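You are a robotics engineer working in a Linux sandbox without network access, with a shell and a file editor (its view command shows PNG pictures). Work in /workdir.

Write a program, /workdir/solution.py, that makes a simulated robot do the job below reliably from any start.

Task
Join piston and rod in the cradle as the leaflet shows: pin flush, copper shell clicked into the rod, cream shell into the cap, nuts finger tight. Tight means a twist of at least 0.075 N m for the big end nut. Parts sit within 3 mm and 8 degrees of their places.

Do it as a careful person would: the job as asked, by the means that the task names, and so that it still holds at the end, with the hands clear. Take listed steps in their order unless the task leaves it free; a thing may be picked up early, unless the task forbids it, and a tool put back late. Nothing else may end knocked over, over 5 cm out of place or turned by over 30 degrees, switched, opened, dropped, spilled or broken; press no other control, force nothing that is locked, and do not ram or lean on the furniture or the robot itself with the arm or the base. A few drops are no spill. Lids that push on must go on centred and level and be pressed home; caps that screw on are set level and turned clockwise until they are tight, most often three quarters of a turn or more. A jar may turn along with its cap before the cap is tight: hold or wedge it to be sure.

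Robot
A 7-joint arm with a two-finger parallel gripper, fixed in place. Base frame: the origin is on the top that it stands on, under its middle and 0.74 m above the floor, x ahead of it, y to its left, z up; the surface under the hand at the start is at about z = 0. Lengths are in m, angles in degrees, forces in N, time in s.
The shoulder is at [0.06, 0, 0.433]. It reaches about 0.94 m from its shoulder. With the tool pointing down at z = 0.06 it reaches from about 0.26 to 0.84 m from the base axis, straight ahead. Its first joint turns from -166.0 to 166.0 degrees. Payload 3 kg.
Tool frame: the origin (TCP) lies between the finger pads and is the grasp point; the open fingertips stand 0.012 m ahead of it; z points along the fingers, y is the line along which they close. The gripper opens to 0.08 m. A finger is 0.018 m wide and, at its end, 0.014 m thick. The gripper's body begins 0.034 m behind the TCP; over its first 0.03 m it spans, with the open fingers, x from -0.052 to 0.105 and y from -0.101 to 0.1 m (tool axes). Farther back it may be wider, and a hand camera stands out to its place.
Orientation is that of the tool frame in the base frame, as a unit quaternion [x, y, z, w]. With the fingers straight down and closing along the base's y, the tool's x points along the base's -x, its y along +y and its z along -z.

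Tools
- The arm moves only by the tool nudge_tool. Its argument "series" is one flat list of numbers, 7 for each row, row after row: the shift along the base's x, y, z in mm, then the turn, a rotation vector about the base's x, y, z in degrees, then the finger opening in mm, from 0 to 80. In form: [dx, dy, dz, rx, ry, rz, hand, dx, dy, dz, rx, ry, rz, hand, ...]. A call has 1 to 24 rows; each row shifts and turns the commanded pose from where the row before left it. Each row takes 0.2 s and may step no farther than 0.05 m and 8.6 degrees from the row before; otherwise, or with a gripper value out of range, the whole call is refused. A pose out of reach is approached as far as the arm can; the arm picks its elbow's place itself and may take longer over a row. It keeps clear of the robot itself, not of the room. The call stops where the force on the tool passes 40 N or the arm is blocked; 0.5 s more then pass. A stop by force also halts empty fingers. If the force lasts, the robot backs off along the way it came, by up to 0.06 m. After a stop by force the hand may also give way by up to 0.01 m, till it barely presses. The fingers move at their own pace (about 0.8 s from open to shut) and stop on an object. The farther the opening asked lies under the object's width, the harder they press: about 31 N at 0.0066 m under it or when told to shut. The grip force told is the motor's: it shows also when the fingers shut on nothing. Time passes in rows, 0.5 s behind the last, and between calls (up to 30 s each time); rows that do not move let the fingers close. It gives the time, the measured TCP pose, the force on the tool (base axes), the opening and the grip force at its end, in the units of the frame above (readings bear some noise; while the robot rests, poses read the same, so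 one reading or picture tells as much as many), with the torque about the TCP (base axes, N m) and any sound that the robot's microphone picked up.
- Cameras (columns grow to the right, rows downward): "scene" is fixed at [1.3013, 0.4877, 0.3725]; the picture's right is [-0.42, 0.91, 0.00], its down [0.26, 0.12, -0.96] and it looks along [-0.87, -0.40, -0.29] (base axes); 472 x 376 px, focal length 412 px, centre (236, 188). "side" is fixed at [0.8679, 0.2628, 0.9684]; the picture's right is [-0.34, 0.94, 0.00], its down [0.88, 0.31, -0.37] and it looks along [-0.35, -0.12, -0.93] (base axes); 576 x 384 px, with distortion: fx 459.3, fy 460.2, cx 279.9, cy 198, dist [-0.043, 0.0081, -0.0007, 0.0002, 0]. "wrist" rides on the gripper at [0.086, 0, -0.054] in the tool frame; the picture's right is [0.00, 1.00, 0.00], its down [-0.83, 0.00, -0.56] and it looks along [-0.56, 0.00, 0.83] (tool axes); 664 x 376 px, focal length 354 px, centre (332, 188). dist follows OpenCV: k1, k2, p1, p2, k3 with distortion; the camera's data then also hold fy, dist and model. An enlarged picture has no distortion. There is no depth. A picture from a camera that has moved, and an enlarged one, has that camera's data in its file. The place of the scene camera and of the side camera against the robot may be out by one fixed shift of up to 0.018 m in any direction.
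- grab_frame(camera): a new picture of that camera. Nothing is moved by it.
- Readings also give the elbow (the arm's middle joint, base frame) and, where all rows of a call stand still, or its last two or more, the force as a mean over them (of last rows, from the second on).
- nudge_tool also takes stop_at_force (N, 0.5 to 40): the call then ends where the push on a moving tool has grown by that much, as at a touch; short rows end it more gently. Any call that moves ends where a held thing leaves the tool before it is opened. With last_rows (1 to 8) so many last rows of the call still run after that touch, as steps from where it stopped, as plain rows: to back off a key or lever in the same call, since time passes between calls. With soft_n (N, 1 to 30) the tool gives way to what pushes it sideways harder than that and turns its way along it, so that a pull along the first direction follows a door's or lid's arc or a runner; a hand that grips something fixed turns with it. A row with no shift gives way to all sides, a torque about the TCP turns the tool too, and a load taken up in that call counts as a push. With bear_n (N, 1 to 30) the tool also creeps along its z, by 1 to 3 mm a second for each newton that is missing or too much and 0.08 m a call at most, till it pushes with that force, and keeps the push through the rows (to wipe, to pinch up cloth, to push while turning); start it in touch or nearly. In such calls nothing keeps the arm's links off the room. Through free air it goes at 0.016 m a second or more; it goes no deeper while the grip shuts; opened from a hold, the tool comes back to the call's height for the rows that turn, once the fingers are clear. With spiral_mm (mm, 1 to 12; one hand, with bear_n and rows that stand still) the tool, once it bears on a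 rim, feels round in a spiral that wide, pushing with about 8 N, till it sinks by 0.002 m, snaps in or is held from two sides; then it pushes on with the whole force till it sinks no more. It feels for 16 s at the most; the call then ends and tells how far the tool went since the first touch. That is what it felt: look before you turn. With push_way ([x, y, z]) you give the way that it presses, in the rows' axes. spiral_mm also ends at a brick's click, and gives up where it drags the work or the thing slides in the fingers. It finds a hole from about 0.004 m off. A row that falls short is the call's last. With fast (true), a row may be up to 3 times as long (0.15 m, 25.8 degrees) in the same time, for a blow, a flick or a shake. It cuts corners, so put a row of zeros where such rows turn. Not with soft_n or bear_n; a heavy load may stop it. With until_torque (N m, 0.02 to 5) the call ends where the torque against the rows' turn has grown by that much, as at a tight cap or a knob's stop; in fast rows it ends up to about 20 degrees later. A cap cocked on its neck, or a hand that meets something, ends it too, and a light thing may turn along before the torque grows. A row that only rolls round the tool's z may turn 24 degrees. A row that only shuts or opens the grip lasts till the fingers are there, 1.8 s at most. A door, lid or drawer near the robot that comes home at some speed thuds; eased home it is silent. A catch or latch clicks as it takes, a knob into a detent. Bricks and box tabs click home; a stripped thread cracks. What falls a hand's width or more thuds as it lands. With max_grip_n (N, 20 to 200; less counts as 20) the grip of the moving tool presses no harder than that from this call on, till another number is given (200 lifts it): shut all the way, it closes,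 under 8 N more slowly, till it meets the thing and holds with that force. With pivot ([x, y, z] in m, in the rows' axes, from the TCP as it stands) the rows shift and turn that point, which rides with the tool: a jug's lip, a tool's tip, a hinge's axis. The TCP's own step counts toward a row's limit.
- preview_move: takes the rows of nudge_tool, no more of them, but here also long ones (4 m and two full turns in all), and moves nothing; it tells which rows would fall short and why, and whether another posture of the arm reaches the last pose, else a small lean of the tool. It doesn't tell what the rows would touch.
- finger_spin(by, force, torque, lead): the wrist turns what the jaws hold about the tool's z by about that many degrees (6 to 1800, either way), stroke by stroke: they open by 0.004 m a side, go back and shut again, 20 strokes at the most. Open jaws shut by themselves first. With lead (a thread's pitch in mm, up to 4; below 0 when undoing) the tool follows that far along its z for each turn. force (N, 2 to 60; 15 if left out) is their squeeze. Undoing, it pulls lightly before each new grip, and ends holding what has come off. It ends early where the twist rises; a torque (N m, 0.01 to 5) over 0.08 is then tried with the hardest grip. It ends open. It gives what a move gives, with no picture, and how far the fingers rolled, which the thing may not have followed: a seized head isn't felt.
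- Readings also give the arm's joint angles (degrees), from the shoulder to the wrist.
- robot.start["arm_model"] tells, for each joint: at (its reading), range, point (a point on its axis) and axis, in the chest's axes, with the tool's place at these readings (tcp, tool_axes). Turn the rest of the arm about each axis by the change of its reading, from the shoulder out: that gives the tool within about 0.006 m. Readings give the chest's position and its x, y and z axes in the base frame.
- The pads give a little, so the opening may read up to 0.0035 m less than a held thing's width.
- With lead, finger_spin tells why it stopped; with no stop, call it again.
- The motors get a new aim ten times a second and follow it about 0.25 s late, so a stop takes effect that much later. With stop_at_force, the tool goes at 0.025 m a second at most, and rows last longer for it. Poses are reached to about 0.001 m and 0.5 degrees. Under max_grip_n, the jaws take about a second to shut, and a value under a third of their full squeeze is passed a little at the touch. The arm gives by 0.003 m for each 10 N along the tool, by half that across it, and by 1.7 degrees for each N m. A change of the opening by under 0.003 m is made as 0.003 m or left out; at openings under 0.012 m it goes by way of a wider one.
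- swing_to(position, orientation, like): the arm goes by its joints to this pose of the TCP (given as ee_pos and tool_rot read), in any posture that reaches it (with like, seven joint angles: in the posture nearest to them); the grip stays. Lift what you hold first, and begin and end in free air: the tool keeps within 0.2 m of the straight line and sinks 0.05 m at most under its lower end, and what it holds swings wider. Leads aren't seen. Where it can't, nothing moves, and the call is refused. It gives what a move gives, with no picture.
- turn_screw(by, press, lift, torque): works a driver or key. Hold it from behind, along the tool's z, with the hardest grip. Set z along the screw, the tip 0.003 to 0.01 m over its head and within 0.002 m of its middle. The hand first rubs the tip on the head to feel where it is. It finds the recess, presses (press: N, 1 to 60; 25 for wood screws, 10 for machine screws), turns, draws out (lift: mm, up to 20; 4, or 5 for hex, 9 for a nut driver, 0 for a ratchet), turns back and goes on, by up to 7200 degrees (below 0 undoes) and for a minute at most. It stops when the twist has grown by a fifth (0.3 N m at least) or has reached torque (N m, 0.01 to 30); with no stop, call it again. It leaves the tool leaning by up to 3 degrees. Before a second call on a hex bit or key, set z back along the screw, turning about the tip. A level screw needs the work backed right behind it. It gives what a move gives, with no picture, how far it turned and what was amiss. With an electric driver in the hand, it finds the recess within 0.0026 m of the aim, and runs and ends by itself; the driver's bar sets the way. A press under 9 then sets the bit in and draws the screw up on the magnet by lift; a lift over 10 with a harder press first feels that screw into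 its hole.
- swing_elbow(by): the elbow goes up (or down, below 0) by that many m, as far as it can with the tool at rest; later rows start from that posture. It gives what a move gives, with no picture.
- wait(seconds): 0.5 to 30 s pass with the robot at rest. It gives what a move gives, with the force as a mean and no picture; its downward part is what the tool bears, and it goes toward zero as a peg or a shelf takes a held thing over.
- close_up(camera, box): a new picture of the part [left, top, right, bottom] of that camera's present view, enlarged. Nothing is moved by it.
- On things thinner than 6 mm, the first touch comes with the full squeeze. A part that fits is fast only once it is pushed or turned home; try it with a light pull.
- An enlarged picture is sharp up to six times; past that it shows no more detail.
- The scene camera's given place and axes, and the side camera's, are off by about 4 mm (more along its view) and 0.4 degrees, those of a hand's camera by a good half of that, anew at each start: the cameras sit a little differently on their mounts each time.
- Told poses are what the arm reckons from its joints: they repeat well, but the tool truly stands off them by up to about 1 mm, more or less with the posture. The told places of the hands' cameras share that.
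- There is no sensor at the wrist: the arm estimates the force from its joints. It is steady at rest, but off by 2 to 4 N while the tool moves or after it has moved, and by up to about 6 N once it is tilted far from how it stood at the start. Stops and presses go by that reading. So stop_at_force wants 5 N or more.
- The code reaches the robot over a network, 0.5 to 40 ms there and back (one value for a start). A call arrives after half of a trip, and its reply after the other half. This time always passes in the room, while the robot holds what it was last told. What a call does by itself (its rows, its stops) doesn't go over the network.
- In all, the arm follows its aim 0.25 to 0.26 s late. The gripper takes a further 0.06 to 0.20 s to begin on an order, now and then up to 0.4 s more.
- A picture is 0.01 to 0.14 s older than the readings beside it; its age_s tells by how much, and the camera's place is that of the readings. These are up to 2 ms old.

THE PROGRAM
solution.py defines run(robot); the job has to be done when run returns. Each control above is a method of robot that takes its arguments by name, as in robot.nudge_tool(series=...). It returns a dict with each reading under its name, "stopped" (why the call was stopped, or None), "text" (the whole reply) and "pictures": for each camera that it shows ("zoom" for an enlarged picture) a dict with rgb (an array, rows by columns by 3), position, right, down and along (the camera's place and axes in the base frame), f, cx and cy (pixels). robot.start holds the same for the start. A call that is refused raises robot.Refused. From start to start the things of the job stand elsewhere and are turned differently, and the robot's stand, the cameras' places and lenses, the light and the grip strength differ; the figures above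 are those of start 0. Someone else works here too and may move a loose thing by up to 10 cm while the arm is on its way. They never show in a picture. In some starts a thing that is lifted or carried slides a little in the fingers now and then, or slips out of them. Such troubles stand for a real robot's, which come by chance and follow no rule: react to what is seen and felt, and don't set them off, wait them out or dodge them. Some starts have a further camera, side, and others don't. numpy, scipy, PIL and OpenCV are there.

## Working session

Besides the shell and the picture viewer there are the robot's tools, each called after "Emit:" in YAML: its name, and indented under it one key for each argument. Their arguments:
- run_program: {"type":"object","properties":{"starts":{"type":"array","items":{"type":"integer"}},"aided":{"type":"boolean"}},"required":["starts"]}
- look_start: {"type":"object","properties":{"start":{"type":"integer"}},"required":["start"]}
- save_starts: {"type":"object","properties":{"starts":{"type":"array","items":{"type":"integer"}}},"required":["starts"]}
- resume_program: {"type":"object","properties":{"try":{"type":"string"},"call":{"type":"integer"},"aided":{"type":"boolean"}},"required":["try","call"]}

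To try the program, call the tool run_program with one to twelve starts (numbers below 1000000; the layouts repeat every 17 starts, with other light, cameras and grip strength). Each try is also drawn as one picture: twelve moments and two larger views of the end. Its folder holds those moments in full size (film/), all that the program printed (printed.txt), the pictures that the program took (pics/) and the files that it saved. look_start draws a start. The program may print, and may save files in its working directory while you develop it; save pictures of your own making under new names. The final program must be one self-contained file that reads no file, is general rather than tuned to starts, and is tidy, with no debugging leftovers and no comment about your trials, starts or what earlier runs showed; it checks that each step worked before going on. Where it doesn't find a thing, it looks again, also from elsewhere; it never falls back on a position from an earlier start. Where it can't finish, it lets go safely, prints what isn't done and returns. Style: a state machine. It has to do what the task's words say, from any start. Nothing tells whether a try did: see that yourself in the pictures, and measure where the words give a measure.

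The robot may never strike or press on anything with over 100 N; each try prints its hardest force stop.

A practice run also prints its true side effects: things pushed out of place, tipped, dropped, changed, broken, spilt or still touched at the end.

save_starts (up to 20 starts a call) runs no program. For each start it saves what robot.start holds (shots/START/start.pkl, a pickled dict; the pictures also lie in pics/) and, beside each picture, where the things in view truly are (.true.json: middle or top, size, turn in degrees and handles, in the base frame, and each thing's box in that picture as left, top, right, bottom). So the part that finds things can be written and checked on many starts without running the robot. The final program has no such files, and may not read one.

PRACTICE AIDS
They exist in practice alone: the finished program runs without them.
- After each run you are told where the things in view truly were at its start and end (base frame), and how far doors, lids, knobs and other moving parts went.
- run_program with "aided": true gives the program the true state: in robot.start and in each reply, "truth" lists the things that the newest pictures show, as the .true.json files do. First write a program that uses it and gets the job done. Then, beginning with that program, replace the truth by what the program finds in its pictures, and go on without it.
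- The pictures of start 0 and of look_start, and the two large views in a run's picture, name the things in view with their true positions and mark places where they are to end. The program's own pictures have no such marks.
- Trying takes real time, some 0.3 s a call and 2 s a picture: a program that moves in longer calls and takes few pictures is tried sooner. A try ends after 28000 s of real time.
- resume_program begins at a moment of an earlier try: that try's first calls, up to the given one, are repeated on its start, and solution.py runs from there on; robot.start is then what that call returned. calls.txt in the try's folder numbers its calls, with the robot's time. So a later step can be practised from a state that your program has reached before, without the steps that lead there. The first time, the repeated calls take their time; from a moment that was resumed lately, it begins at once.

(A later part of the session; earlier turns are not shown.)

Emit:
run_program:
  starts: [1128,1129,1130,1131,1132,1133,1134,1135]

```text
start 1128: the program ran to its end; ended at 1390 s after 768 calls; force stops 0; side effects: none; picture: runs/062_start1128/film.png
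truly, at the start (base frame, m): slipper piston middle [0.562, 0.227, 0.036], turned -59.0 degrees; forged rod middle [0.344, 0.068, 0.022], turned -57.0 degrees; bright piston pin middle [0.569, 0.449, 0.02], turned -43.0 degrees; big end cap middle [0.285, 0.197, 0.027], turned -54.0 degrees; copper rod shell middle [0.688, 0.283, 0.011], turned 37.0 degrees; cream cap shell middle [0.731, 0.339, 0.011], turned 138.0 degrees; big end nut middle [0.545, 0.378, 0.019], turned 32.0 degrees; big end nut middle [0.495, 0.419, 0.019], turned 106.0 degrees; piston cradle middle [0.414, 0.279, 0.089], turned 45.0 degrees; piston job board middle [0.428, 0.265, 0.012], turned 45.0 degrees
truly, at the end (base frame, m): slipper piston middle [0.414, 0.279, 0.069], turned -136.0 degrees; forged rod middle [0.408, 0.284, 0.132], turned -136.0 degrees; bright piston pin middle [0.414, 0.279, 0.071], turned 134.0 degrees; big end cap middle [0.403, 0.29, 0.19], turned 43.0 degrees; copper rod shell middle [0.405, 0.287, 0.164], turned 44.0 degrees; cream cap shell middle [0.403, 0.29, 0.186], turned 42.0 degrees; big end nut middle [0.422, 0.269, 0.205], turned -63.0 degrees; big end nut middle [0.382, 0.312, 0.197], turned 58.0 degrees; piston cradle middle [0.414, 0.279, 0.089], turned 45.0 degrees
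Piston and rod are joined.

start 1129: the program ran to its end; ended at 1299 s after 717 calls; force stops 0; side effects: none; picture: runs/062_start1129/film.png
truly, at the start (base frame, m): slipper piston middle [0.273, 0.211, 0.036], turned -168.0 degrees; forged rod middle [0.344, 0.068, 0.022], turned -52.0 degrees; bright piston pin middle [0.569, 0.449, 0.02], turned -41.0 degrees; big end cap middle [0.496, 0.183, 0.027], turned 169.0 degrees; copper rod shell middle [0.506, 0.374, 0.023], turned 141.0 degrees; cream cap shell middle [0.443, 0.435, 0.023], turned 18.0 degrees; big end nut middle [0.755, 0.339, 0.007], turned 176.0 degrees; big end nut middle [0.523, 0.1, 0.007], turned 127.0 degrees; piston leaflet middle [0.241, 0.549, 0.133], turned 52.0 degrees; piston cradle middle [0.414, 0.279, 0.089], turned 45.0 degrees; piston job board middle [0.428, 0.265, 0.012], turned 45.0 degrees
truly, at the end (base frame, m): slipper piston middle [0.414, 0.279, 0.069], turned -137.0 degrees; forged rod middle [0.408, 0.284, 0.132], turned -137.0 degrees; bright piston pin middle [0.414, 0.279, 0.071], turned -47.0 degrees; big end cap middle [0.402, 0.29, 0.19], turned -137.0 degrees; copper rod shell middle [0.405, 0.287, 0.164], turned -136.0 degrees; cream cap shell middle [0.403, 0.29, 0.186], turned -136.0 degrees; big end nut middle [0.422, 0.269, 0.205], turned 118.0 degrees; big end nut middle [0.382, 0.312, 0.198], turned 111.0 degrees; piston cradle middle [0.414, 0.28, 0.089], turned 45.0 degrees
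Piston and rod are joined.

start 1130: the program ran to its end; ended at 1506 s after 829 calls; force stops 0; side effects: none; picture: runs/062_start1130/film.png
truly, at the start (base frame, m): slipper piston middle [0.262, 0.134, 0.036], turned 45.0 degrees; forged rod middle [0.344, 0.068, 0.022], turned -51.0 degrees; bright piston pin middle [0.569, 0.449, 0.02], turned -44.0 degrees; big end cap middle [0.54, 0.143, 0.021], turned 66.0 degrees; copper rod shell middle [0.76, 0.427, 0.011], turned 96.0 degrees; cream cap shell middle [0.59, 0.301, 0.023], turned 152.0 degrees; big end nut middle [0.501, 0.343, 0.019], turned -121.0 degrees; big end nut middle [0.36, 0.369, 0.019], turned 117.0 degrees; piston leaflet middle [0.18, 0.498, 0.133], turned 50.0 degrees; piston cradle middle [0.414, 0.279, 0.089], turned 45.0 degrees; piston job board middle [0.428, 0.265, 0.012], turned 45.0 degrees
truly, at the end (base frame, m): slipper piston middle [0.414, 0.279, 0.069], turned 44.0 degrees; forged rod middle [0.408, 0.284, 0.132], turned -136.0 degrees; bright piston pin middle [0.414, 0.279, 0.071], turned 134.0 degrees; big end cap middle [0.402, 0.29, 0.19], turned -136.0 degrees; copper rod shell middle [0.405, 0.287, 0.164], turned -136.0 degrees; cream cap shell middle [0.403, 0.29, 0.186], turned -136.0 degrees; big end nut middle [0.382, 0.312, 0.198], turned 177.0 degrees; big end nut middle [0.422, 0.27, 0.205], turned -3.0 degrees; piston cradle middle [0.414, 0.28, 0.089], turned 45.0 degrees
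Piston and rod are joined.

start 1131: the program ran to its end; ended at 1486 s after 845 calls; force stops 0; side effects: none; picture: runs/062_start1131/film.png
truly, at the start (base frame, m): slipper piston middle [0.505, 0.039, 0.032], turned -63.0 degrees; forged rod middle [0.344, -0.002, 0.022], turned -72.0 degrees; bright piston pin middle [0.569, 0.379, 0.02], turned -43.0 degrees; big end cap middle [0.568, 0.129, 0.027], turned 79.0 degrees; copper rod shell middle [0.636, 0.167, 0.012], turned 38.0 degrees; cream cap shell middle [0.506, 0.303, 0.023], turned -33.0 degrees; big end nut middle [0.539, 0.188, 0.019], turned -108.0 degrees; big end nut middle [0.454, 0.325, 0.019], turned 96.0 degrees; piston cradle middle [0.414, 0.209, 0.089], turned 45.0 degrees; piston job board middle [0.428, 0.195, 0.012], turned 45.0 degrees
truly, at the end (base frame, m): slipper piston middle [0.414, 0.208, 0.069], turned 44.0 degrees; forged rod middle [0.408, 0.214, 0.132], turned -136.0 degrees; bright piston pin middle [0.414, 0.208, 0.071], turned 134.0 degrees; big end cap middle [0.403, 0.219, 0.19], turned -136.0 degrees; copper rod shell middle [0.405, 0.217, 0.164], turned 44.0 degrees; cream cap shell middle [0.403, 0.219, 0.186], turned 44.0 degrees; big end nut middle [0.422, 0.199, 0.205], turned 179.0 degrees; big end nut middle [0.382, 0.241, 0.198], turned 119.0 degrees; piston cradle middle [0.414, 0.209, 0.089], turned 45.0 degrees
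Setback: the cream shell has slipped out of the fingers.
Piston and rod are joined.

start 1132: the program ran to its end; ended at 1314 s after 726 calls; force stops 0; side effects: none; picture: runs/062_start1132/film.png
truly, at the start (base frame, m): slipper piston middle [0.12, 0.276, 0.036], turned 45.0 degrees; forged rod middle [0.202, 0.21, 0.022], turned -53.0 degrees; bright piston pin middle [0.428, 0.591, 0.02], turned -42.0 degrees; big end cap middle [0.339, 0.564, 0.027], turned 133.0 degrees; copper rod shell middle [0.606, 0.479, 0.011], turned 68.0 degrees; cream cap shell middle [0.42, 0.489, 0.023], turned -61.0 degrees; big end nut middle [0.444, 0.45, 0.019], turned 73.0 degrees; big end nut middle [0.393, 0.337, 0.019], turned 157.0 degrees
truly, at the end (base frame, m): slipper piston middle [0.272, 0.421, 0.069], turned 44.0 degrees; forged rod middle [0.267, 0.426, 0.132], turned -136.0 degrees; bright piston pin middle [0.273, 0.421, 0.071], turned 134.0 degrees; big end cap middle [0.261, 0.431, 0.19], turned 44.0 degrees; copper rod shell middle [0.264, 0.429, 0.164], turned 44.0 degrees; cream cap shell middle [0.262, 0.43, 0.186], turned -136.0 degrees; big end nut middle [0.281, 0.411, 0.205], turned 58.0 degrees; big end nut middle [0.24, 0.453, 0.198], turned 59.0 degrees; piston cradle middle [0.272, 0.421, 0.089], turned 45.0 degrees
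Piston and rod are joined.

start 1133: the program ran to its end; ended at 1620 s after 995 calls; force stops 0; side effects: none; picture: runs/062_start1133/film.png
truly, at the start (base frame, m): slipper piston middle [0.23, -0.14, 0.036], turned 0.0 degrees; forged rod middle [0.241, -0.245, 0.022], turned -98.0 degrees; bright piston pin middle [0.67, -0.135, 0.02], turned -87.0 degrees; big end cap middle [0.581, -0.101, 0.027], turned -57.0 degrees; copper rod shell middle [0.598, -0.176, 0.023], turned 74.0 degrees; cream cap shell middle [0.622, -0.354, 0.011], turned 136.0 degrees; big end nut middle [0.507, -0.283, 0.019], turned 94.0 degrees; big end nut middle [0.453, -0.336, 0.007], turned 57.0 degrees; piston cradle middle [0.44, -0.145, 0.089], turned 0.0 degrees; piston job board middle [0.44, -0.165, 0.012], turned 0.0 degrees; piston leaflet middle [0.446, 0.127, 0.133], turned -5.0 degrees
truly, at the end (base frame, m): slipper piston middle [0.44, -0.146, 0.069], turned -1.0 degrees; forged rod middle [0.44, -0.138, 0.132], turned 179.0 degrees; bright piston pin middle [0.44, -0.146, 0.071], turned 89.0 degrees; big end cap middle [0.44, -0.13, 0.19], turned -2.0 degrees; copper rod shell middle [0.44, -0.134, 0.164], turned 178.0 degrees; cream cap shell middle [0.44, -0.13, 0.186], turned 178.0 degrees; big end nut middle [0.439, -0.158, 0.205], turned 69.0 degrees; big end nut middle [0.44, -0.1, 0.198], turned -103.0 degrees; piston cradle middle [0.44, -0.145, 0.089], turned 0.0 degrees
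Setback: the piston has slipped out of the fingers.
Setback: the piston has slipped out of the fingers.
Setback: the pin has slipped out of the fingers.
Setback: the cap has slipped out of the fingers.
Piston and rod are joined.

start 1134: the program ran to its end; ended at 976 s after 708 calls; force stops 0; side effects: none; picture: runs/062_start1134/film.png
truly, at the start (base frame, m): slipper piston middle [0.303, 0.178, 0.036], turned -63.0 degrees; forged rod middle [0.344, 0.068, 0.022], turned -52.0 degrees; bright piston pin middle [0.569, 0.449, 0.02], turned -41.0 degrees; big end cap middle [0.501, 0.072, 0.015], turned -44.0 degrees; copper rod shell middle [0.486, 0.148, 0.023], turned -59.0 degrees; cream cap shell middle [0.599, 0.231, 0.023], turned 44.0 degrees; big end nut middle [0.738, 0.458, 0.007], turned 135.0 degrees; big end nut middle [0.615, 0.551, 0.007], turned 171.0 degrees; piston cradle middle [0.414, 0.279, 0.089], turned 45.0 degrees; piston leaflet middle [0.212, 0.501, 0.133], turned 53.0 degrees; piston job board middle [0.428, 0.265, 0.012], turned 45.0 degrees
truly, at the end (base frame, m): slipper piston middle [0.338, 0.472, 0.029], turned 49.0 degrees; forged rod middle [0.294, 0.517, 0.029], turned -130.0 degrees; bright piston pin middle [0.337, 0.473, 0.028], turned -72.0 degrees; big end cap middle [0.501, 0.072, 0.015], turned -44.0 degrees; copper rod shell middle [0.303, 0.505, 0.011], turned -176.0 degrees; cream cap shell middle [0.599, 0.231, 0.023], turned 44.0 degrees; big end nut middle [0.738, 0.458, 0.007], turned 135.0 degrees; big end nut middle [0.615, 0.551, 0.007], turned 171.0 degrees; piston cradle middle [0.413, 0.279, 0.089], turned 45.0 degrees
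Setback: the copper shell has slipped out of the fingers.
Setback: the copper shell has slipped out of the fingers.
Setback: the copper shell has slipped out of the fingers.
Setback: the copper shell is nowhere to be seen.
Setback: the rod is not where it was left.
Setback: the rod is not where it was left.
Setback: the rod is not where it was left.
Setback: the rod is not where it was left.
Setback: the rod is not where it was left.
Setback: the rod is not where it was left.
Setback: the rod is not where it was left.
Setback: the rod is not where it was left.
Setback: the rod is not where it was left.
Setback: the rod is not where it was left.
Not fitted: copper shell, cream shell, cap, first nut, second nut.

start 1135: the program ran to its end; ended at 1893 s after 1168 calls; force stops 0; side effects: none; picture: runs/062_start1135/film.png
truly, at the start (base frame, m): slipper piston middle [0.34, 0.23, 0.036], turned 90.0 degrees; forged rod middle [0.445, 0.241, 0.022], turned -12.0 degrees; bright piston pin middle [0.335, 0.67, 0.02], turned 3.0 degrees; big end cap middle [0.508, 0.571, 0.027], turned 15.0 degrees; copper rod shell middle [0.36, 0.33, 0.023], turned -92.0 degrees; cream cap shell middle [0.391, 0.575, 0.023], turned -4.0 degrees; big end nut middle [0.466, 0.361, 0.019], turned -14.0 degrees; big end nut middle [0.534, 0.47, 0.007], turned 176.0 degrees; piston cradle middle [0.345, 0.44, 0.089], turned 90.0 degrees; piston job board middle [0.365, 0.44, 0.012], turned 90.0 degrees; piston leaflet middle [0.087, 0.458, 0.133], turned 89.0 degrees
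truly, at the end (base frame, m): slipper piston middle [0.346, 0.44, 0.069], turned 89.0 degrees; forged rod middle [0.338, 0.44, 0.132], turned 89.0 degrees; bright piston pin middle [0.346, 0.44, 0.071], turned -1.0 degrees; big end cap middle [0.33, 0.44, 0.19], turned 89.0 degrees; copper rod shell middle [0.334, 0.44, 0.164], turned -91.0 degrees; cream cap shell middle [0.33, 0.44, 0.186], turned -91.0 degrees; big end nut middle [0.3, 0.441, 0.197], turned -70.0 degrees; big end nut middle [0.358, 0.44, 0.205], turned 104.0 degrees; piston cradle middle [0.345, 0.44, 0.089], turned 90.0 degrees
Setback: the rod has slipped out of the fingers.
Setback: the copper shell has slipped out of the fingers.
Setback: the cap has slipped out of the fingers.
Setback: the cap has slipped out of the fingers.
Piston and rod are joined.
```

```bash
cd /workdir; md5sum solution.py dev/final_062.py; ls runs | tail -12; cat runs/062_start1134/printed.txt | head -80
```

```text
18da649f0f1f6e8bae77b6080153fd93  solution.py
18da649f0f1f6e8bae77b6080153fd93  dev/final_062.py
060_start1123
060_start1126
060_start1127
061_start1127
062_start1128
062_start1129
062_start1130
062_start1131
062_start1132
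062_start1133
062_start1134
062_start1135
Setback: the copper shell has slipped out of the fingers.
Setback: the copper shell has slipped out of the fingers.
Setback: the copper shell has slipped out of the fingers.
Setback: the copper shell is nowhere to be seen.
Setback: the rod is not where it was left.
Setback: the rod is not where it was left.
Setback: the rod is not where it was left.
Setback: the rod is not where it was left.
Setback: the rod is not where it was left.
Setback: the rod is not where it was left.
Setback: the rod is not where it was left.
Setback: the rod is not where it was left.
Setback: the rod is not where it was left.
Setback: the rod is not where it was left.
Not fitted: copper shell, cream shell, cap, first nut, second nut.
```

View /workdir/runs/062_start1134/film.png

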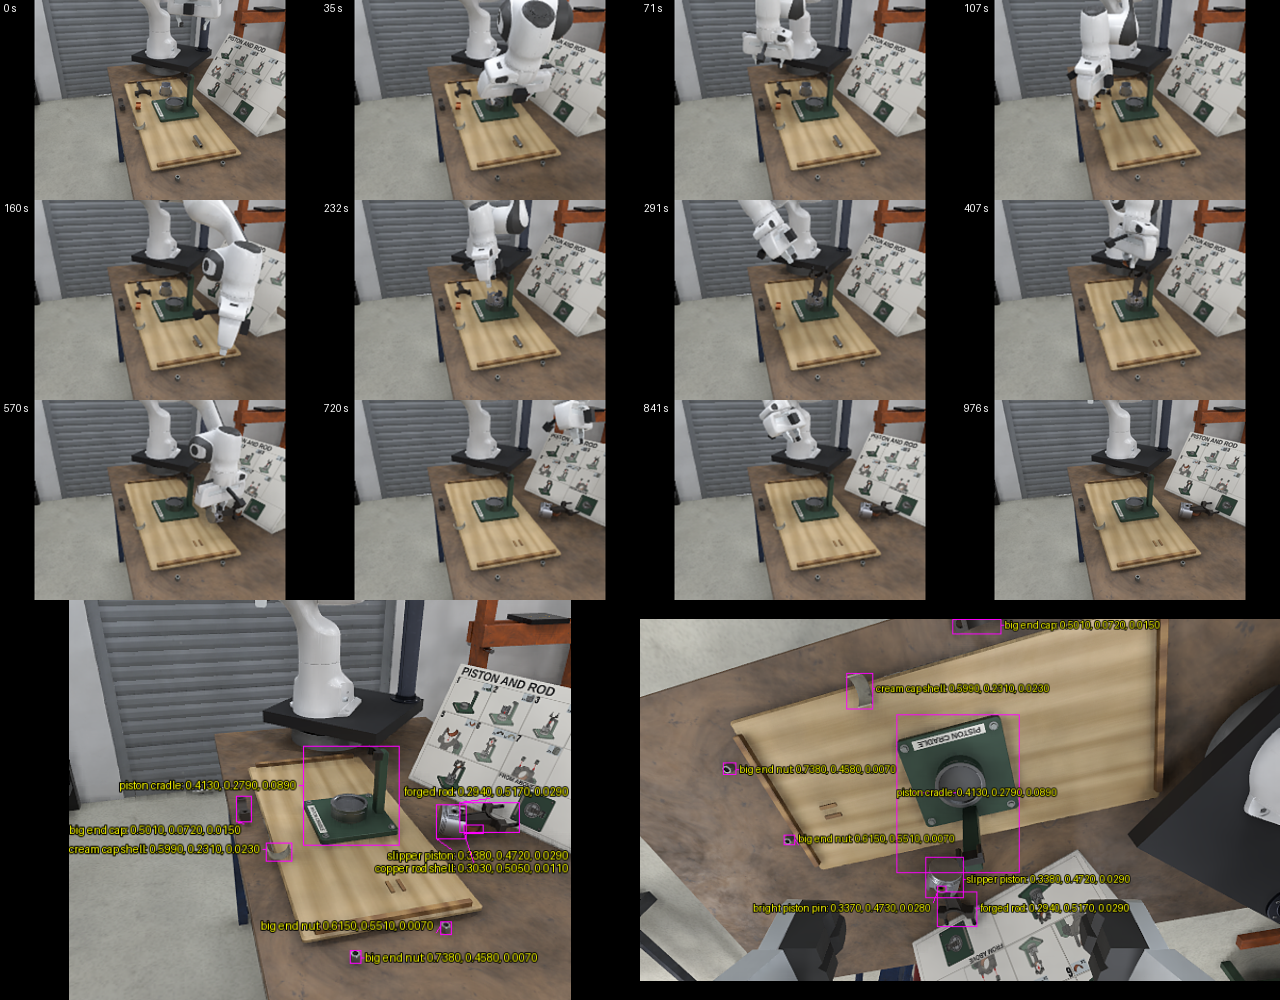

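```bash
cd /workdir; awk 'NR>=1' runs/062_start1134/calls.txt | cut -c1-170 | awk '{print}' | sed -n 1,5p; wc -l runs/062_start1134/calls.txt; grep -n " 4[0-9][0-9]\.\| 5[0-9][0-9]\.\| 6[0-2][0-9]\." runs/062_start1134/calls.txt | cut -c1-200 | head -150
```

```text
1 1.2 s nudge_tool
2 3.0 s swing_to
3 3.1 s grab_frame
4 3.3 s close_up
5 3.7 s close_up
708 runs/062_start1134/calls.txt
275:275 400.4 s swing_to
276:276 401.3 s swing_to
277:277 402.2 s swing_to
278:278 403.1 s swing_to
279:279 404.0 s swing_to
280:280 404.9 s swing_to
281:281 405.8 s swing_to
282:282 406.7 s swing_to
283:283 407.5 s swing_to
284:284 408.4 s swing_to
285:285 409.5 s swing_to
286:286 410.4 s swing_to
287:287 411.2 s swing_to
288:288 412.0 s swing_to
289:289 412.0 s close_up
290:290 412.9 s nudge_tool
291:291 412.9 s close_up
292:292 413.9 s nudge_tool
293:293 414.9 s nudge_tool
294:294 415.9 s nudge_tool
295:295 417.6 s nudge_tool
296:296 420.5 s nudge_tool
297:297 421.7 s swing_to
298:298 421.7 s grab_frame
299:299 423.4 s swing_to
300:300 423.4 s grab_frame
301:301 425.9 s swing_to
302:302 425.9 s close_up
303:303 432.0 s swing_to
304:304 432.0 s close_up
305:305 435.8 s swing_to
306:306 438.5 s swing_to
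307:307 439.4 s swing_to
308:308 439.4 s close_up
309:309 440.6 s swing_to
310:310 442.8 s swing_to
311:311 442.8 s close_up
312:312 444.5 s swing_to
313:313 444.5 s close_up
314:314 448.8 s swing_to
315:315 448.8 s close_up
316:316 452.9 s swing_to
317:317 453.9 s swing_to
318:318 455.2 s nudge_tool
319:319 455.2 s close_up
320:320 456.1 s nudge_tool
321:321 459.0 s nudge_tool
322:322 459.9 s nudge_tool
323:323 461.0 s nudge_tool
324:324 462.9 s swing_to
325:325 463.8 s nudge_tool
326:326 465.3 s nudge_tool
327:327 468.5 s nudge_tool
328:328 469.6 s swing_to
329:329 469.6 s grab_frame
330:330 471.2 s swing_to
331:331 471.2 s grab_frame
332:332 473.4 s swing_to
333:333 473.4 s close_up
334:334 480.1 s swing_to
335:335 480.1 s close_up
336:336 483.8 s swing_to
337:337 486.6 s swing_to
338:338 486.6 s close_up
339:339 487.8 s swing_to
340:340 490.0 s swing_to
341:341 490.0 s close_up
342:342 493.3 s swing_to
343:343 494.2 s swing_to
344:344 494.3 s close_up
345:345 499.2 s swing_to
346:346 501.8 s swing_to
347:347 501.8 s close_up
348:348 506.5 s swing_to
349:349 508.3 s swing_to
350:350 509.2 s nudge_tool
351:351 509.2 s close_up
352:352 510.0 s nudge_tool
353:353 513.0 s nudge_tool
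354:354 514.1 s nudge_tool
355:355 515.6 s nudge_tool
356:356 516.3 s nudge_tool
357:357 517.5 s swing_to
358:358 518.2 s swing_to
359:359 519.0 s swing_to
360:360 519.9 s swing_to
361:361 520.7 s swing_to
362:362 521.5 s swing_to
363:363 522.4 s swing_to
364:364 523.2 s swing_to
365:365 524.1 s swing_to
366:366 525.0 s swing_to
367:367 525.8 s swing_to
368:368 527.3 s nudge_tool
369:369 529.0 s nudge_tool
370:370 532.1 s nudge_tool
371:371 533.8 s swing_to
372:372 533.8 s grab_frame
373:373 535.6 s swing_to
374:374 535.6 s grab_frame
375:375 538.4 s swing_to
376:376 538.5 s close_up
377:377 538.5 s close_up
378:378 538.5 s close_up
379:379 538.5 s close_up
380:380 540.3 s swing_to
381:381 540.3 s close_up
382:382 540.3 s close_up
383:383 540.3 s close_up
384:384 540.4 s close_up
385:385 542.0 s swing_to
386:386 543.1 s swing_to
387:387 544.1 s swing_to
388:388 544.1 s close_up
389:389 544.2 s close_up
390:390 544.2 s close_up
391:391 544.2 s close_up
392:392 546.4 s swing_to
393:393 546.4 s close_up
394:394 546.4 s close_up
395:395 546.4 s close_up
396:396 546.5 s close_up
397:397 548.4 s swing_to
398:398 548.4 s close_up
399:399 548.4 s close_up
400:400 548.4 s close_up
401:401 548.4 s close_up
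402:402 551.3 s swing_to
403:403 553.7 s swing_to
404:404 553.7 s close_up
405:405 553.7 s close_up
406:406 553.8 s close_up
407:407 553.8 s close_up
408:408 570.0 s swing_to
409:409 570.0 s close_up
410:410 576.3 s swing_to
411:411 577.2 s swing_to
412:412 577.2 s close_up
413:413 579.6 s swing_to
414:414 581.2 s swing_to
415:415 581.2 s close_up
416:416 584.5 s swing_to
417:417 587.2 s swing_to
418:418 589.9 s swing_to
419:419 590.8 s swing_to
420:420 590.8 s close_up
421:421 593.5 s swing_to
422:422 594.9 s swing_to
423:423 594.9 s close_up
424:424 599.9 s swing_to
```

```bash
cd /workdir; wc -l src/*.py; cat src/h_steps.py
```

```text
   252 src/a_geometry.py
    89 src/b_models.py
   294 src/c_vision.py
   322 src/d_arm.py
   220 src/e_bench.py
   263 src/f_sight.py
   245 src/g_hand.py
   528 src/h_steps.py
   150 src/i_job.py
  2363 total


# ------------------------------------------------------------------------------------- steps

def tilt_of(tool):
    """How far the fingers lean from straight down; below zero where the camera is then under the hand."""
    return np.copysign(angle(tool[:3, 2], -EZ), tool[2, 0])


class Step:
    """One step of the leaflet: where a part belongs, how it gets there and how that is checked."""
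    approach = ()               # the part's poses on its way in, relative to its seat
    retries = [(x * mm, y * mm) for mm in (0.8, 1.6) for x, y in [(1, 0), (-1, 0), (0, 1), (0, -1)]]    # mm aside
    ahead = 0.012               # how much of the way ahead the aiming picture has to show
    removable = True            # whether a part that sits badly is taken out and fitted anew
    rests = None                # the part's rests, if this step wants another one than its first

    def __init__(self, job, part, hosts=()):
        self.arm, self.bench, self.sight, self.hand = job.arm, job.bench, job.sight, job.hand
        self.part, self.hosts = part, hosts

    def seats(self):
        """The poses in which the part is fitted."""
        raise NotImplementedError

    def suits(self, tool):
        """What it costs to hold the part with this pose of the tool in the seat's frame; None if it won't do."""
        return 0

    def choices(self):
        """The seats that the part may be brought to."""
        return self.seats()

    def plan(self):
        options = [(grasp, [seat @ stage @ twin for stage in self.approach], cost)
                   for twin, grasp in product(self.part.twins, self.part.grasps)
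                   if (cost := self.suits(twin @ grasp.tool)) is not None for seat in self.choices()]
        picks = self.hand.picks(self.part, list(dict.fromkeys(grasp for grasp, _, _ in options)))
        return next(self.hand.plans(self.part, picks, options, self.hosts), None)

    def measure_hosts(self):
        """Measure anew what the part goes onto: the cap lies loose, and the rod has play in its fork."""
        bench = self.bench
        if bench.cap in self.hosts:
            self.sight.measure(bench.cap)
        if bench.rod in self.hosts:
            self.measure_rod()

    def measure_rod(self):
        """Measure the standing rod, and lean it back into its fork if it has caught on a prong."""
        bench, boss = self.bench, self.bench.cradle @ ROD_SEAT @ ROD_BOSS
        for pushes_left in (2, 1, 0):
            seen = self.sight.examine(bench.rod, *StandRod.SIGHTING, [bench.fixture])
            if seen.agreement < 0.48:
                raise Setback('the rod is not where it was left')
            bench.rod.pose, proud = seen.pose, apart(boss, seen.pose @ ROD_BOSS)[0]
            if proud < 4 or not pushes_left:
                return
            self.hand.shove(boss, proud, 10 - 2 * pushes_left, [bench.rod])

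    def prepare(self):
        """Measure what this step needs; returns the step that can be done now, with its plan."""
        self.measure_hosts()
        self.sight.measure(self.part)
        plan = self.plan()
        return (self, plan) if plan else LayDown(self, self.part, self.rests).prepare()

    def aim(self):
        self.hand.aim(self.hosts, self.ahead)

    def enter(self, hover, goal, slack):
        """Take the held part from where it hovers into a fit, aiming anew until it goes in; returns the mm left."""
        hand, way, planned = self.hand, unit((goal - hover)[:3, 3]), self.seats()[0]
        across = np.delete(goal[:3, :3], np.abs(way @ goal[:3, :3]).argmax(), 1)
        for aside in [(0, 0), (0, 0), *self.retries]:
            hand.move(hover)
            self.aim()
            if hand.cramped(goal, self.hosts) or apart(inverse(hand.hold), hand.plan.grasp.tool)[1] > 12:
                raise Setback(f'the {self.part.name} sits too crooked in the fingers')
            offset = across @ aside * MM + (self.seats()[0] - planned)[:3, 3]
            hand.move(moved(hover, offset + way * 1.5 * MM))
            left = hand.push(moved(goal, offset))
            if left < slack:
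                return left
        hand.move(hover)
        raise Setback(f'the {self.part.name} does not go in')

    def let_go(self, gap=8):
        self.hand.release(gap)
        self.part.engaged = True

    def convinced(self, seen):
        return seen.agreement > 0.45

    def inspect(self, *how):
        """Measure the part in its seat; returns its shift (mm) and turn (degrees) from there."""
        part = self.part
        part.pose = seat = self.seats()[0]
        seen = self.sight.examine(part, *how, self.hosts)
        if not self.convinced(seen):
            raise Lost(part, 'is not in its place')
        part.pose = seen.pose
        error = inverse(seat) @ part.pose
        return error[:3, 3] / MM, Rotation.from_matrix(error[:3, :3]).as_rotvec(degrees=True)

    def require(self, condition, fault):
        if not condition:
            self.part.engaged &= not self.removable
            raise Setback(f'the {self.part.name} {fault}')

    def finish(self):
        self.part.fitted = True

    def join(self, host):
        """Count the part as a piece of its host from now on."""
        host.shape = host.shape.joined(self.part.shape, inverse(host.pose) @ self.seats()[0])
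        self.part.pose, self.part.fitted = None, True


class SeatPiston(Step):
    approach = shift(y=-35, z=30), shift(z=13), shift()

    def seats(self):
        return [self.bench.cradle @ PISTON_SEAT]

    def suits(self, tool):
        return abs(tilt_of(tool) + 24) / 20 if tool[1, 2] > 0.1 and tilt_of(tool) > -50 else None

    def fit(self, plan):
        _, hover, seat = plan.path
        floor = seat @ shift(z=-0.7)
        if self.enter(hover, floor, 7) > 2.5:
            self.hand.push(floor, force=9)
        self.let_go()
        self.hand.withdraw()

    def check(self):
        off, turned = self.inspect([(160, 210), range(-20, 201, 20), (45, 60)], spread(1.5, [2, 2, 4]),
                                   [shift(z=z) @ T for z in (0, 4) for T in wobbles(PISTON)])
        self.require(np.linalg.norm(off) < 2.2 and np.linalg.norm(turned) < 4, 'does not sit squarely in the cup')


class StandRod(Step):
    approach = (turn(x=ROD_LEAN) @ shift(y=-12, z=50) @ turn(x=3), turn(x=ROD_LEAN) @ shift(z=29) @ turn(x=3),
                turn(x=ROD_LEAN + 3), shift())
    retries = [(side * mm, 0) for mm in (0.6, 1.2, 1.8, *np.arange(0.3, 2.2, 0.15), 2.5, 3) for side in (1, -1)]
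    SIGHTING = ([(210, 260), [*range(-40, 61, 20), *range(120, 221, 20)], (20, 35)], spread(1.5, 2),
                [turn(x, y, z) for x, y, z in product(range(-6, 7, 2), repeat=3)])

    def seats(self):
        return [pose(apply(self.bench.piston.pose, EZ * PIN_HEIGHT * MM), (self.bench.cradle @ ROD_SEAT)[:3, :3])]

    def suits(self, tool):
        return abs(abs(tilt_of(tool)) - 72) / 15 + 2 * (tilt_of(tool) < 0) if 55 < abs(tilt_of(tool)) < 95 else None

    def prepare(self):
        """Lay the rod aside if it has fallen against the piston, and see that the piston has not been turned."""
        rod, piston, aside = self.part, self.bench.piston, LayDown(self, self.part)
        if rod.shape.boxes.gap(rod.pose, piston.shape.boxes.at(piston.pose))[0] < 10 and (plan := aside.plan()):
            return aside, plan
        piston.fitted = False
        SeatPiston(self, piston, [self.bench.fixture]).check()
        piston.fitted = True
        return super().prepare()

    def fit(self, plan):
        _, hover, upright, seat = plan.path
        self.enter(hover, upright, 2.5)
        axis = self.seats()[0][:3, 0]
        leaning = [pose(seat[:3, 3]) @ turn(*axis * a) @ pose(R=seat[:3, :3]) for a in (8, 6, 4, 2, 0.7)]
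        self.hand.push(*leaning, force=8)
        if apart(self.part.pose, seat)[1] > 4:
            self.hand.move(upright, hover)
            raise Setback('the rod does not go into the fork')
        self.let_go()
        self.hand.withdraw()

    def check(self):
        off, turned = self.inspect(*self.SIGHTING)
        self.require(np.linalg.norm(off) < 2.8 and np.linalg.norm(turned) < 6, 'does not stand as it should')


class InsertPin(Step):
    approach = shift(x=-75, z=15), shift(x=-58), shift(x=-27)
    ahead = 0
    removable = False
    ends = ()                   # the seats along whose x the fingertips have room to push
    END = shift(x=-PIN_LENGTH / 2)

    def seats(self):
        return [self.bench.piston.pose @ shift(z=PIN_HEIGHT) @ twin for twin in HALF_TURNS]

    def choices(self):
        return self.ends

    def suits(self, tool):
        if tool[0, 3] < 0 < tool[0, 2] and -34 < tilt_of(tool) < -14:
            return abs(tilt_of(tool) + 20) / 10 + 4 * abs(tool[2, 1])

    def prepare(self):
        efforts = [min(self.hand.costs(paths, [0] * len(paths), self.hosts, [self.part])[0] + costs)
                   for paths, costs in (pushes(seat @ self.END) for seat in self.seats())]
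        self.ends = [seat for seat, effort in zip(self.seats(), efforts) if effort <= min(efforts) + 1.5]
        return super().prepare()

    def fit(self, plan):
        _, hover, inside = plan.path
        self.enter(hover, inside, 3)
        self.let_go()
        self.hand.withdraw()
        self.push_home(6)

    def push_home(self, force):
        """Push with shut fingertips until they meet the piston's boss, which leaves the pin flush with it."""
        seat = max(self.seats(), key=lambda seat: seat[:3, 0] @ (seat - self.part.pose)[:3, 3])
        self.hand.shove(seat @ self.END, apart(seat, self.part.pose)[0], force, [self.part, *self.hosts])

    def convinced(self, seen):
        return super().convinced(seen) and any(shows(view, PIN_HOLE, seen.pose @ end)
                                               for view, end in product(seen.views, HALF_TURNS))

    def check(self):
        for pushes_left in (2, 1, 0):
            off, _ = self.inspect([(140, 190), (30, 45, 135, 150), (20, 35)], spread([3, 0.1, 0.1], 0.1),
                                  [shift(x=x) for x in range(-36, 37)])
            if abs(off[0]) < 1.8:
                return
            self.require(pushes_left, 'is not flush')
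            self.push_home(11 - 2 * pushes_left)


class ClickShell(Step):
    approach = shift(z=45), shift(z=26), shift(z=2.5)
    SIGHTING = ([(140, 190), range(0, 360, 20), (40, 55)], spread(1.5, [5, 1, 1]),
                [shift(z=z) @ turn(x=a) for z in range(5) for a in range(-60, 61, 3)])
    SHALLOW = [grasp for a in range(-60, 61, 10) for grasp in      # the fingertips stay clear of the bowl
               fan(turn(x=a) @ shift(z=-21.5) @ ALONG_BORE, 19.6, [13.6], angles=[0])]

    def __init__(self, job, part, host, seat):
        super().__init__(job, part, [host])
        self.host, self.seat = host, seat

    def seats(self):
        seat = self.host.pose @ self.seat
        return [seat] if self.host.fitted or angle(seat[:3, 2], EZ) < 3 else []

    def prepare(self):
        self.arm.heard.clear()
        self.measure_hosts()
        if any(np.linalg.norm(apply(seat, SHELL.middle) - self.part.middle) < 14 * MM for seat in self.seats()):
            self.inspect(*self.SIGHTING)
            return LayDown(self, self.part, grasps=self.SHALLOW).prepare()
        if self.seats():
            self.sight.measure(self.part)
            if plan := self.plan():
                return self, plan
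        host_to_blame = not self.host.fitted and (not self.seats() or self.hand.picks(self.part, self.part.grasps))
        return LayDown(self, self.host if host_to_blame else self.part).prepare()

    def fit(self, plan):
        _, hover, above = plan.path
        self.enter(hover, above, 2.5)
        self.let_go(4)
        self.press(above @ shift(z=-2.5) @ plan.grasp.tool)

    def press(self, tool):
        """Press the shell home with the shut fingertips."""
        arm = self.arm
        arm.glide(tool @ shift(z=-14))
        arm.set_grip(0)
        if 'snap' not in arm.heard:
            arm.press(tool @ shift(z=4), 36)
        arm.glide(tool @ shift(z=-45))
        arm.set_grip(60)

    def check(self):
        for presses_left in (2, 1, 0):
            self.measure_hosts()
            if not self.seats():
                raise Lost(self.part, f'is no longer in the {self.host.name}')
            off, turned = self.inspect(*self.SIGHTING)
            self.require(abs(off[0]) < 2.5 and np.abs(turned).max() < 7, 'lies askew')
            if ('snap' in self.arm.heard and abs(off[2]) < 2) or (not presses_left and abs(off[2]) < 0.5):
                return
            self.require(presses_left, 'does not click in')
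            tools = [self.seats()[0] @ grasp.tool for grasp in self.part.grasps]
            self.press(self.hand.reach([[T @ shift(z=-45), T] for T in tools], 0, 0, [self.part, self.host])[-1])

    def finish(self):
        self.arm.heard.clear()
        self.join(self.host)


class FitCap(Step):
    approach = shift(z=62), shift(z=STUD_TOP - ROD_LENGTH + 4), shift()
    rests = [ON_FACE, UPRIGHT, UPSIDE_DOWN]

    def seats(self):
        return [self.bench.rod.pose @ shift(z=ROD_LENGTH)]

    def suits(self, tool):
        tilt = tilt_of(tool)
        return abs(tilt - 64) / 15 + 3 * (tilt < 0) if 0 < tilt < 85 or -50 < tilt < -30 else None

    def prepare(self):
        if 'pop' in self.arm.heard:
            self.part.shape, self.bench.cream.fitted = CAP, False
            raise Lost(self.bench.cream, 'has been knocked out of the cap')
        return super().prepare()

    def fit(self, plan):
        _, hover, seat = plan.path
        self.enter(hover, seat @ shift(z=-0.5), 4)
        self.let_go()
        self.hand.withdraw()

    def check(self):
        off, turned = self.inspect([(150, 200), [*range(-40, 41, 20), *range(140, 221, 20)], (20, 35)], spread(1.5, 2),
                                   [shift(z=z) @ turn(x=a) for z in range(0, 25, 2) for a in range(-9, 10, 3)])
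        self.require(np.linalg.norm(off) < 2 and np.linalg.norm(turned) < 4, 'does not sit down on the rod')

    def finish(self):
        self.join(self.bench.rod)


class RunNut(Step):
    approach = shift(z=35), shift(z=24), shift()
    removable = False
    START = 8.0                 # mm over its seat at which the nut meets the stud
    HIGH = 16.0                 # mm over the seat at which the tool can turn all round above the cap's back
    LOW = 14.0                  # mm over the seat at which it can turn by 30 degrees to either side of the bore
    TIGHT = 0.15                # N m

    def __init__(self, job, part, side):
        super().__init__(job, part, [job.bench.rod])
        self.side = side

    def seats(self):
        return [self.bench.rod.pose @ shift(y=self.side * STUD_Y, z=ROD_LENGTH + CAP_HEIGHT + NUT_HEIGHT / 2)]

    def suits(self, tool):
        return 3 * abs(tool[1, 1]) if tool[2, 2] < -0.99 else None

    def aim(self):
        """Measure the stud itself in one picture with the nut: a push beside it would tip the rod."""
        view, rod, nut = self.hand.aim(ahead=0.008), self.bench.rod, [(NUT, self.part.pose)]
        cap, aside = match(CAP, [rod.pose @ shift(z=ROD_LENGTH)], view, 5, 0.3)[0], shift(y=self.side * STUD_Y)
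        stud = refine(STUD, cap @ aside, [view], spread([1, 1, 0.1], 0.1), (1.5, 1, 0.7, 0.4), [(CAP, cap)], nut)
        if agreement(STUD, stud, [view], [(CAP, cap), *nut]) < 0.45:
            raise Setback(f'the stud of the {self.part.name} is not where it was')
        rod.pose = moved(rod.pose, (stud - rod.pose @ shift(z=ROD_LENGTH) @ aside)[:3, 3])

    def fit(self, plan):
        self.enter(plan.path[1], moved(plan.path[2], self.seats()[0][:3, 2] * (self.START - 2) * MM), 2.5)
        self.hand.part, self.part.engaged = None, True
        self.spin(1080)
        self.hand.withdraw(20)

    def spin(self, by):
        """Turn the nut by so many degrees; returns whether it came tight."""
        reply = self.arm.call('finger_spin', by=float(by), force=20, lead=PITCH, torque=self.TIGHT)
        self.arm.aim, self.arm.grip = self.arm.pose, self.arm.opening
        return 'torque' in (reply['stopped'] or '')

    def roll(self, T):
        """The angle, about the stud, from the rod's bore to the y of a frame."""
        x, y = (inverse(self.seats()[0]) @ T)[:2, 1]
        return np.degrees(np.arctan2(y, x))

    def tool(self, level, roll):
        return self.seats()[0] @ shift(z=level) @ turn(z=roll - 90) @ turn(y=180)

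    def locate(self):
        """Measure the nut from where the hand is; returns its height and how far aside the tool has to aim."""
        part, seat = self.part, self.seats()[0]
        view = self.arm.picture(seat[:3, 3], 0.025)
        strays = [seat @ shift(z=z) @ turn(z=a) for z in range(10) for a in range(0, 60, 10)]
        seen = self.sight.track(part, [view], strays, 2, spread([0.5, 0.5, 2], [2, 2, 10]), hosts=self.hosts)
        if seen.agreement < 0.45:
            raise Lost(part, 'is not on its stud')
        part.pose = seen.pose
        off = (inverse(seat) @ part.pose)[:3, 3]
        return off[2] / MM, self.arm.drift(view) + seat[:3, :2] @ off[:2]

    def straddle(self, level, aside):
        """Put the open fingers beside the flats that lie most nearly across the bore; returns their roll."""
        arm, flats = self.arm, (self.roll(self.part.pose) + 22) % 60 - 22
        now, least = self.roll(arm.pose), np.degrees(arm.q[6]) - 30         # leaves the wrist room for a stroke
        rolls = np.linspace(now, now + least + (flats - now - least) % 180, 4)
        path = [self.tool(max(level, self.HIGH) + 2, roll) for roll in rolls] + [self.tool(level, rolls[-1])]
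        arm.glide(*[moved(T, aside) for T in path])
        return flats

    def run_down(self):
        """Turn the nut nearly down to its seat, with wide strokes above the cap's back."""
        for _ in range(5):
            height, aside = self.locate()
            if height < 0.9:
                return
            drop = min(height - 0.4, 3 * PITCH)
            self.straddle(max(self.HIGH + drop, self.LOW + height), aside)
            self.spin(360 * drop / PITCH)

    def tighten(self):
        """Turn the nut with short strokes beside the cap's back, until it refuses to go on time after time."""
        refusals = 0
        height, aside = self.locate()
        for _ in range(26):
            self.require(height < 1.5, 'does not run down its stud')
            flats = self.straddle(self.LOW + max(height, 0), aside)
            stroke = min(flats + 30, 40)
            tight = self.spin(stroke)
            height, aside = self.locate()
            followed = (flats - self.roll(self.part.pose) + 10) % 60 - 10
            refusals = refusals + 1 if tight or followed < 0.4 * stroke else 0
            if refusals >= (2 if tight else 3) and height < 0.9:
                return
        raise Setback(f'the {self.part.name} does not come tight')

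    def check(self):
        self.measure_rod()
        paths = [[self.tool(level, roll) for level in (45, 25)] for roll in (0, 180)]
        self.hand.reach(paths, 0, 21, [self.part, *self.hosts])
        self.run_down()
        self.tighten()
        self.hand.withdraw()

    def finish(self):
        self.join(self.bench.rod)


class LayDown(Step):
    """Lays a part down in another place or attitude, from which a step can be done."""

    def __init__(self, step, part, rests=None, grasps=None):
        super().__init__(step, part)
        self.step, self.rests, self.grasps = step, rests or part.rests, grasps

    def prepare(self):
        plan = self.plan()
        self.require(plan, 'cannot be got at')
        return self, plan

    def holds(self, picks, rest):
        """The best ways (cost, grasp, attitude, rest) to hold the part over level ground in or near a rest."""
        part, ways = self.part, []
        about = pose(part.shape.middle)
        for up in np.unique(np.round([(rest @ twin)[2, :3] for twin in part.twins], 4) + 0, axis=0):
            lying = aligning(up, EZ)
            for grasp, lean in product(picks, (0, 5, -5, 10, -10, 15, -15, 20, -20)):
                attitude = lying @ about @ turn(*grasp.tool[:3, 1] * lean) @ inverse(about)
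                tool = moved(attitude, -EZ * apply(attitude, part.shape.corners)[:, 2].min()) @ grasp.tool
                if tool[2, 2] < -0.4:
                    room = (HAND + WRIST).gap(tool, LEVEL)[0] - 2
                    if room > 1 and fingers(grasp.opening).gap(tool, LEVEL)[0] > -1:
                        cost = picks[grasp][0] + abs(lean) / 5 + 3 * np.exp(-room / 4)
                        ways.append((cost, grasp, attitude, lying, lean))
        return sorted(ways, key=lambda way: way[0])[:6]

    def ways(self, picks, rest):
        """Plans that lay the part in a rest, the cheap ones first and each with another outcome."""
        part, bench, options, places, outcomes = self.part, self.bench, [], {}, set()
        choices = product(self.holds(picks, rest), bench.free_spots(part), range(0, 360, 30))
        for (_, grasp, attitude, lying, lean), (cost, spot), yaw in choices:
            frame = pose(spot) @ turn(z=yaw) @ pose(-apply(lying, part.shape.middle))
            low = bench.rested(part.shape, frame @ attitude)
            path = [moved(low, EZ * 0.04), low]
            places[id(path)] = bench.rested(part.shape, frame @ lying)
            options.append((grasp, path, cost + abs(lean) / 5))
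        for plan in self.hand.plans(part, picks, options):
            plan.outcome = places[id(plan.path)]
            if (outcome := plan.outcome.round(3).tobytes()) not in outcomes:
                outcomes.add(outcome)
                yield plan

    def prospect(self, place):
        """What the step would cost with the part in some place."""
        with self.bench.supposing({self.part: place}):
            plan = self.step.plan()
        return plan.cost if plan else np.inf

    def far_prospect(self, place):
        """What it would cost to take the part from some place and lay it in the rest that the step wants."""
        part = self.part
        with self.bench.supposing({part: place}):
            holds = self.holds(self.hand.picks(part, part.grasps + part.other_grasps), self.rests[0])
        return holds[0][0] if holds else np.inf

    def plan(self):
        """A way to where the step can be done; else to where it can after one more; else any way."""
        picks = self.hand.picks(self.part, self.grasps) if self.grasps else self.hand.any_picks(self.part)
        for prospect, rest in product([self.prospect, self.far_prospect, lambda place: 0], self.rests):
            rated = ((plan.cost + prospect(plan.outcome), plan) for plan in islice(self.ways(picks, rest), 40))
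            if hopeful := list(islice(((cost, plan) for cost, plan in rated if np.isfinite(cost)), 5)):
                return min(hopeful, key=lambda pair: pair[0])[1]

    def fit(self, plan):
        low = self.hand.landing(plan.path[-1], plan.tools[-1])
        self.hand.move(moved(low, EZ * 8 * MM))
        self.hand.set_down(low)
        self.part.pose = plan.outcome

    def check(self):
        self.sight.measure(self.part)

    def finish(self):
        """Laying a part down completes no step."""


class Clear(LayDown):
    """Moves a part in good time from a place where the standing rod would shut it off."""

    def assembly(self):
        bench, rod = self.bench, self.bench.cradle @ ROD_SEAT
        return {bench.piston: bench.cradle @ PISTON_SEAT, bench.rod: rod, bench.cap: rod @ shift(z=ROD_LENGTH)}

    def needed(self):
        with self.bench.supposing({**self.assembly(), self.part: moved(self.part.pose, -0.7 * MM * EZ)}):
            later = cheapest(self.hand.any_picks(self.part))
        return later > 3 and later >= cheapest(self.hand.any_picks(self.part)) + 1

    def prepare(self):
        self.sight.measure(self.part)
        return super().prepare()

    def prospect(self, place):
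        with self.bench.supposing({**self.assembly(), self.part: place}):
            return cheapest(self.hand.picks(self.part, self.part.grasps))
```

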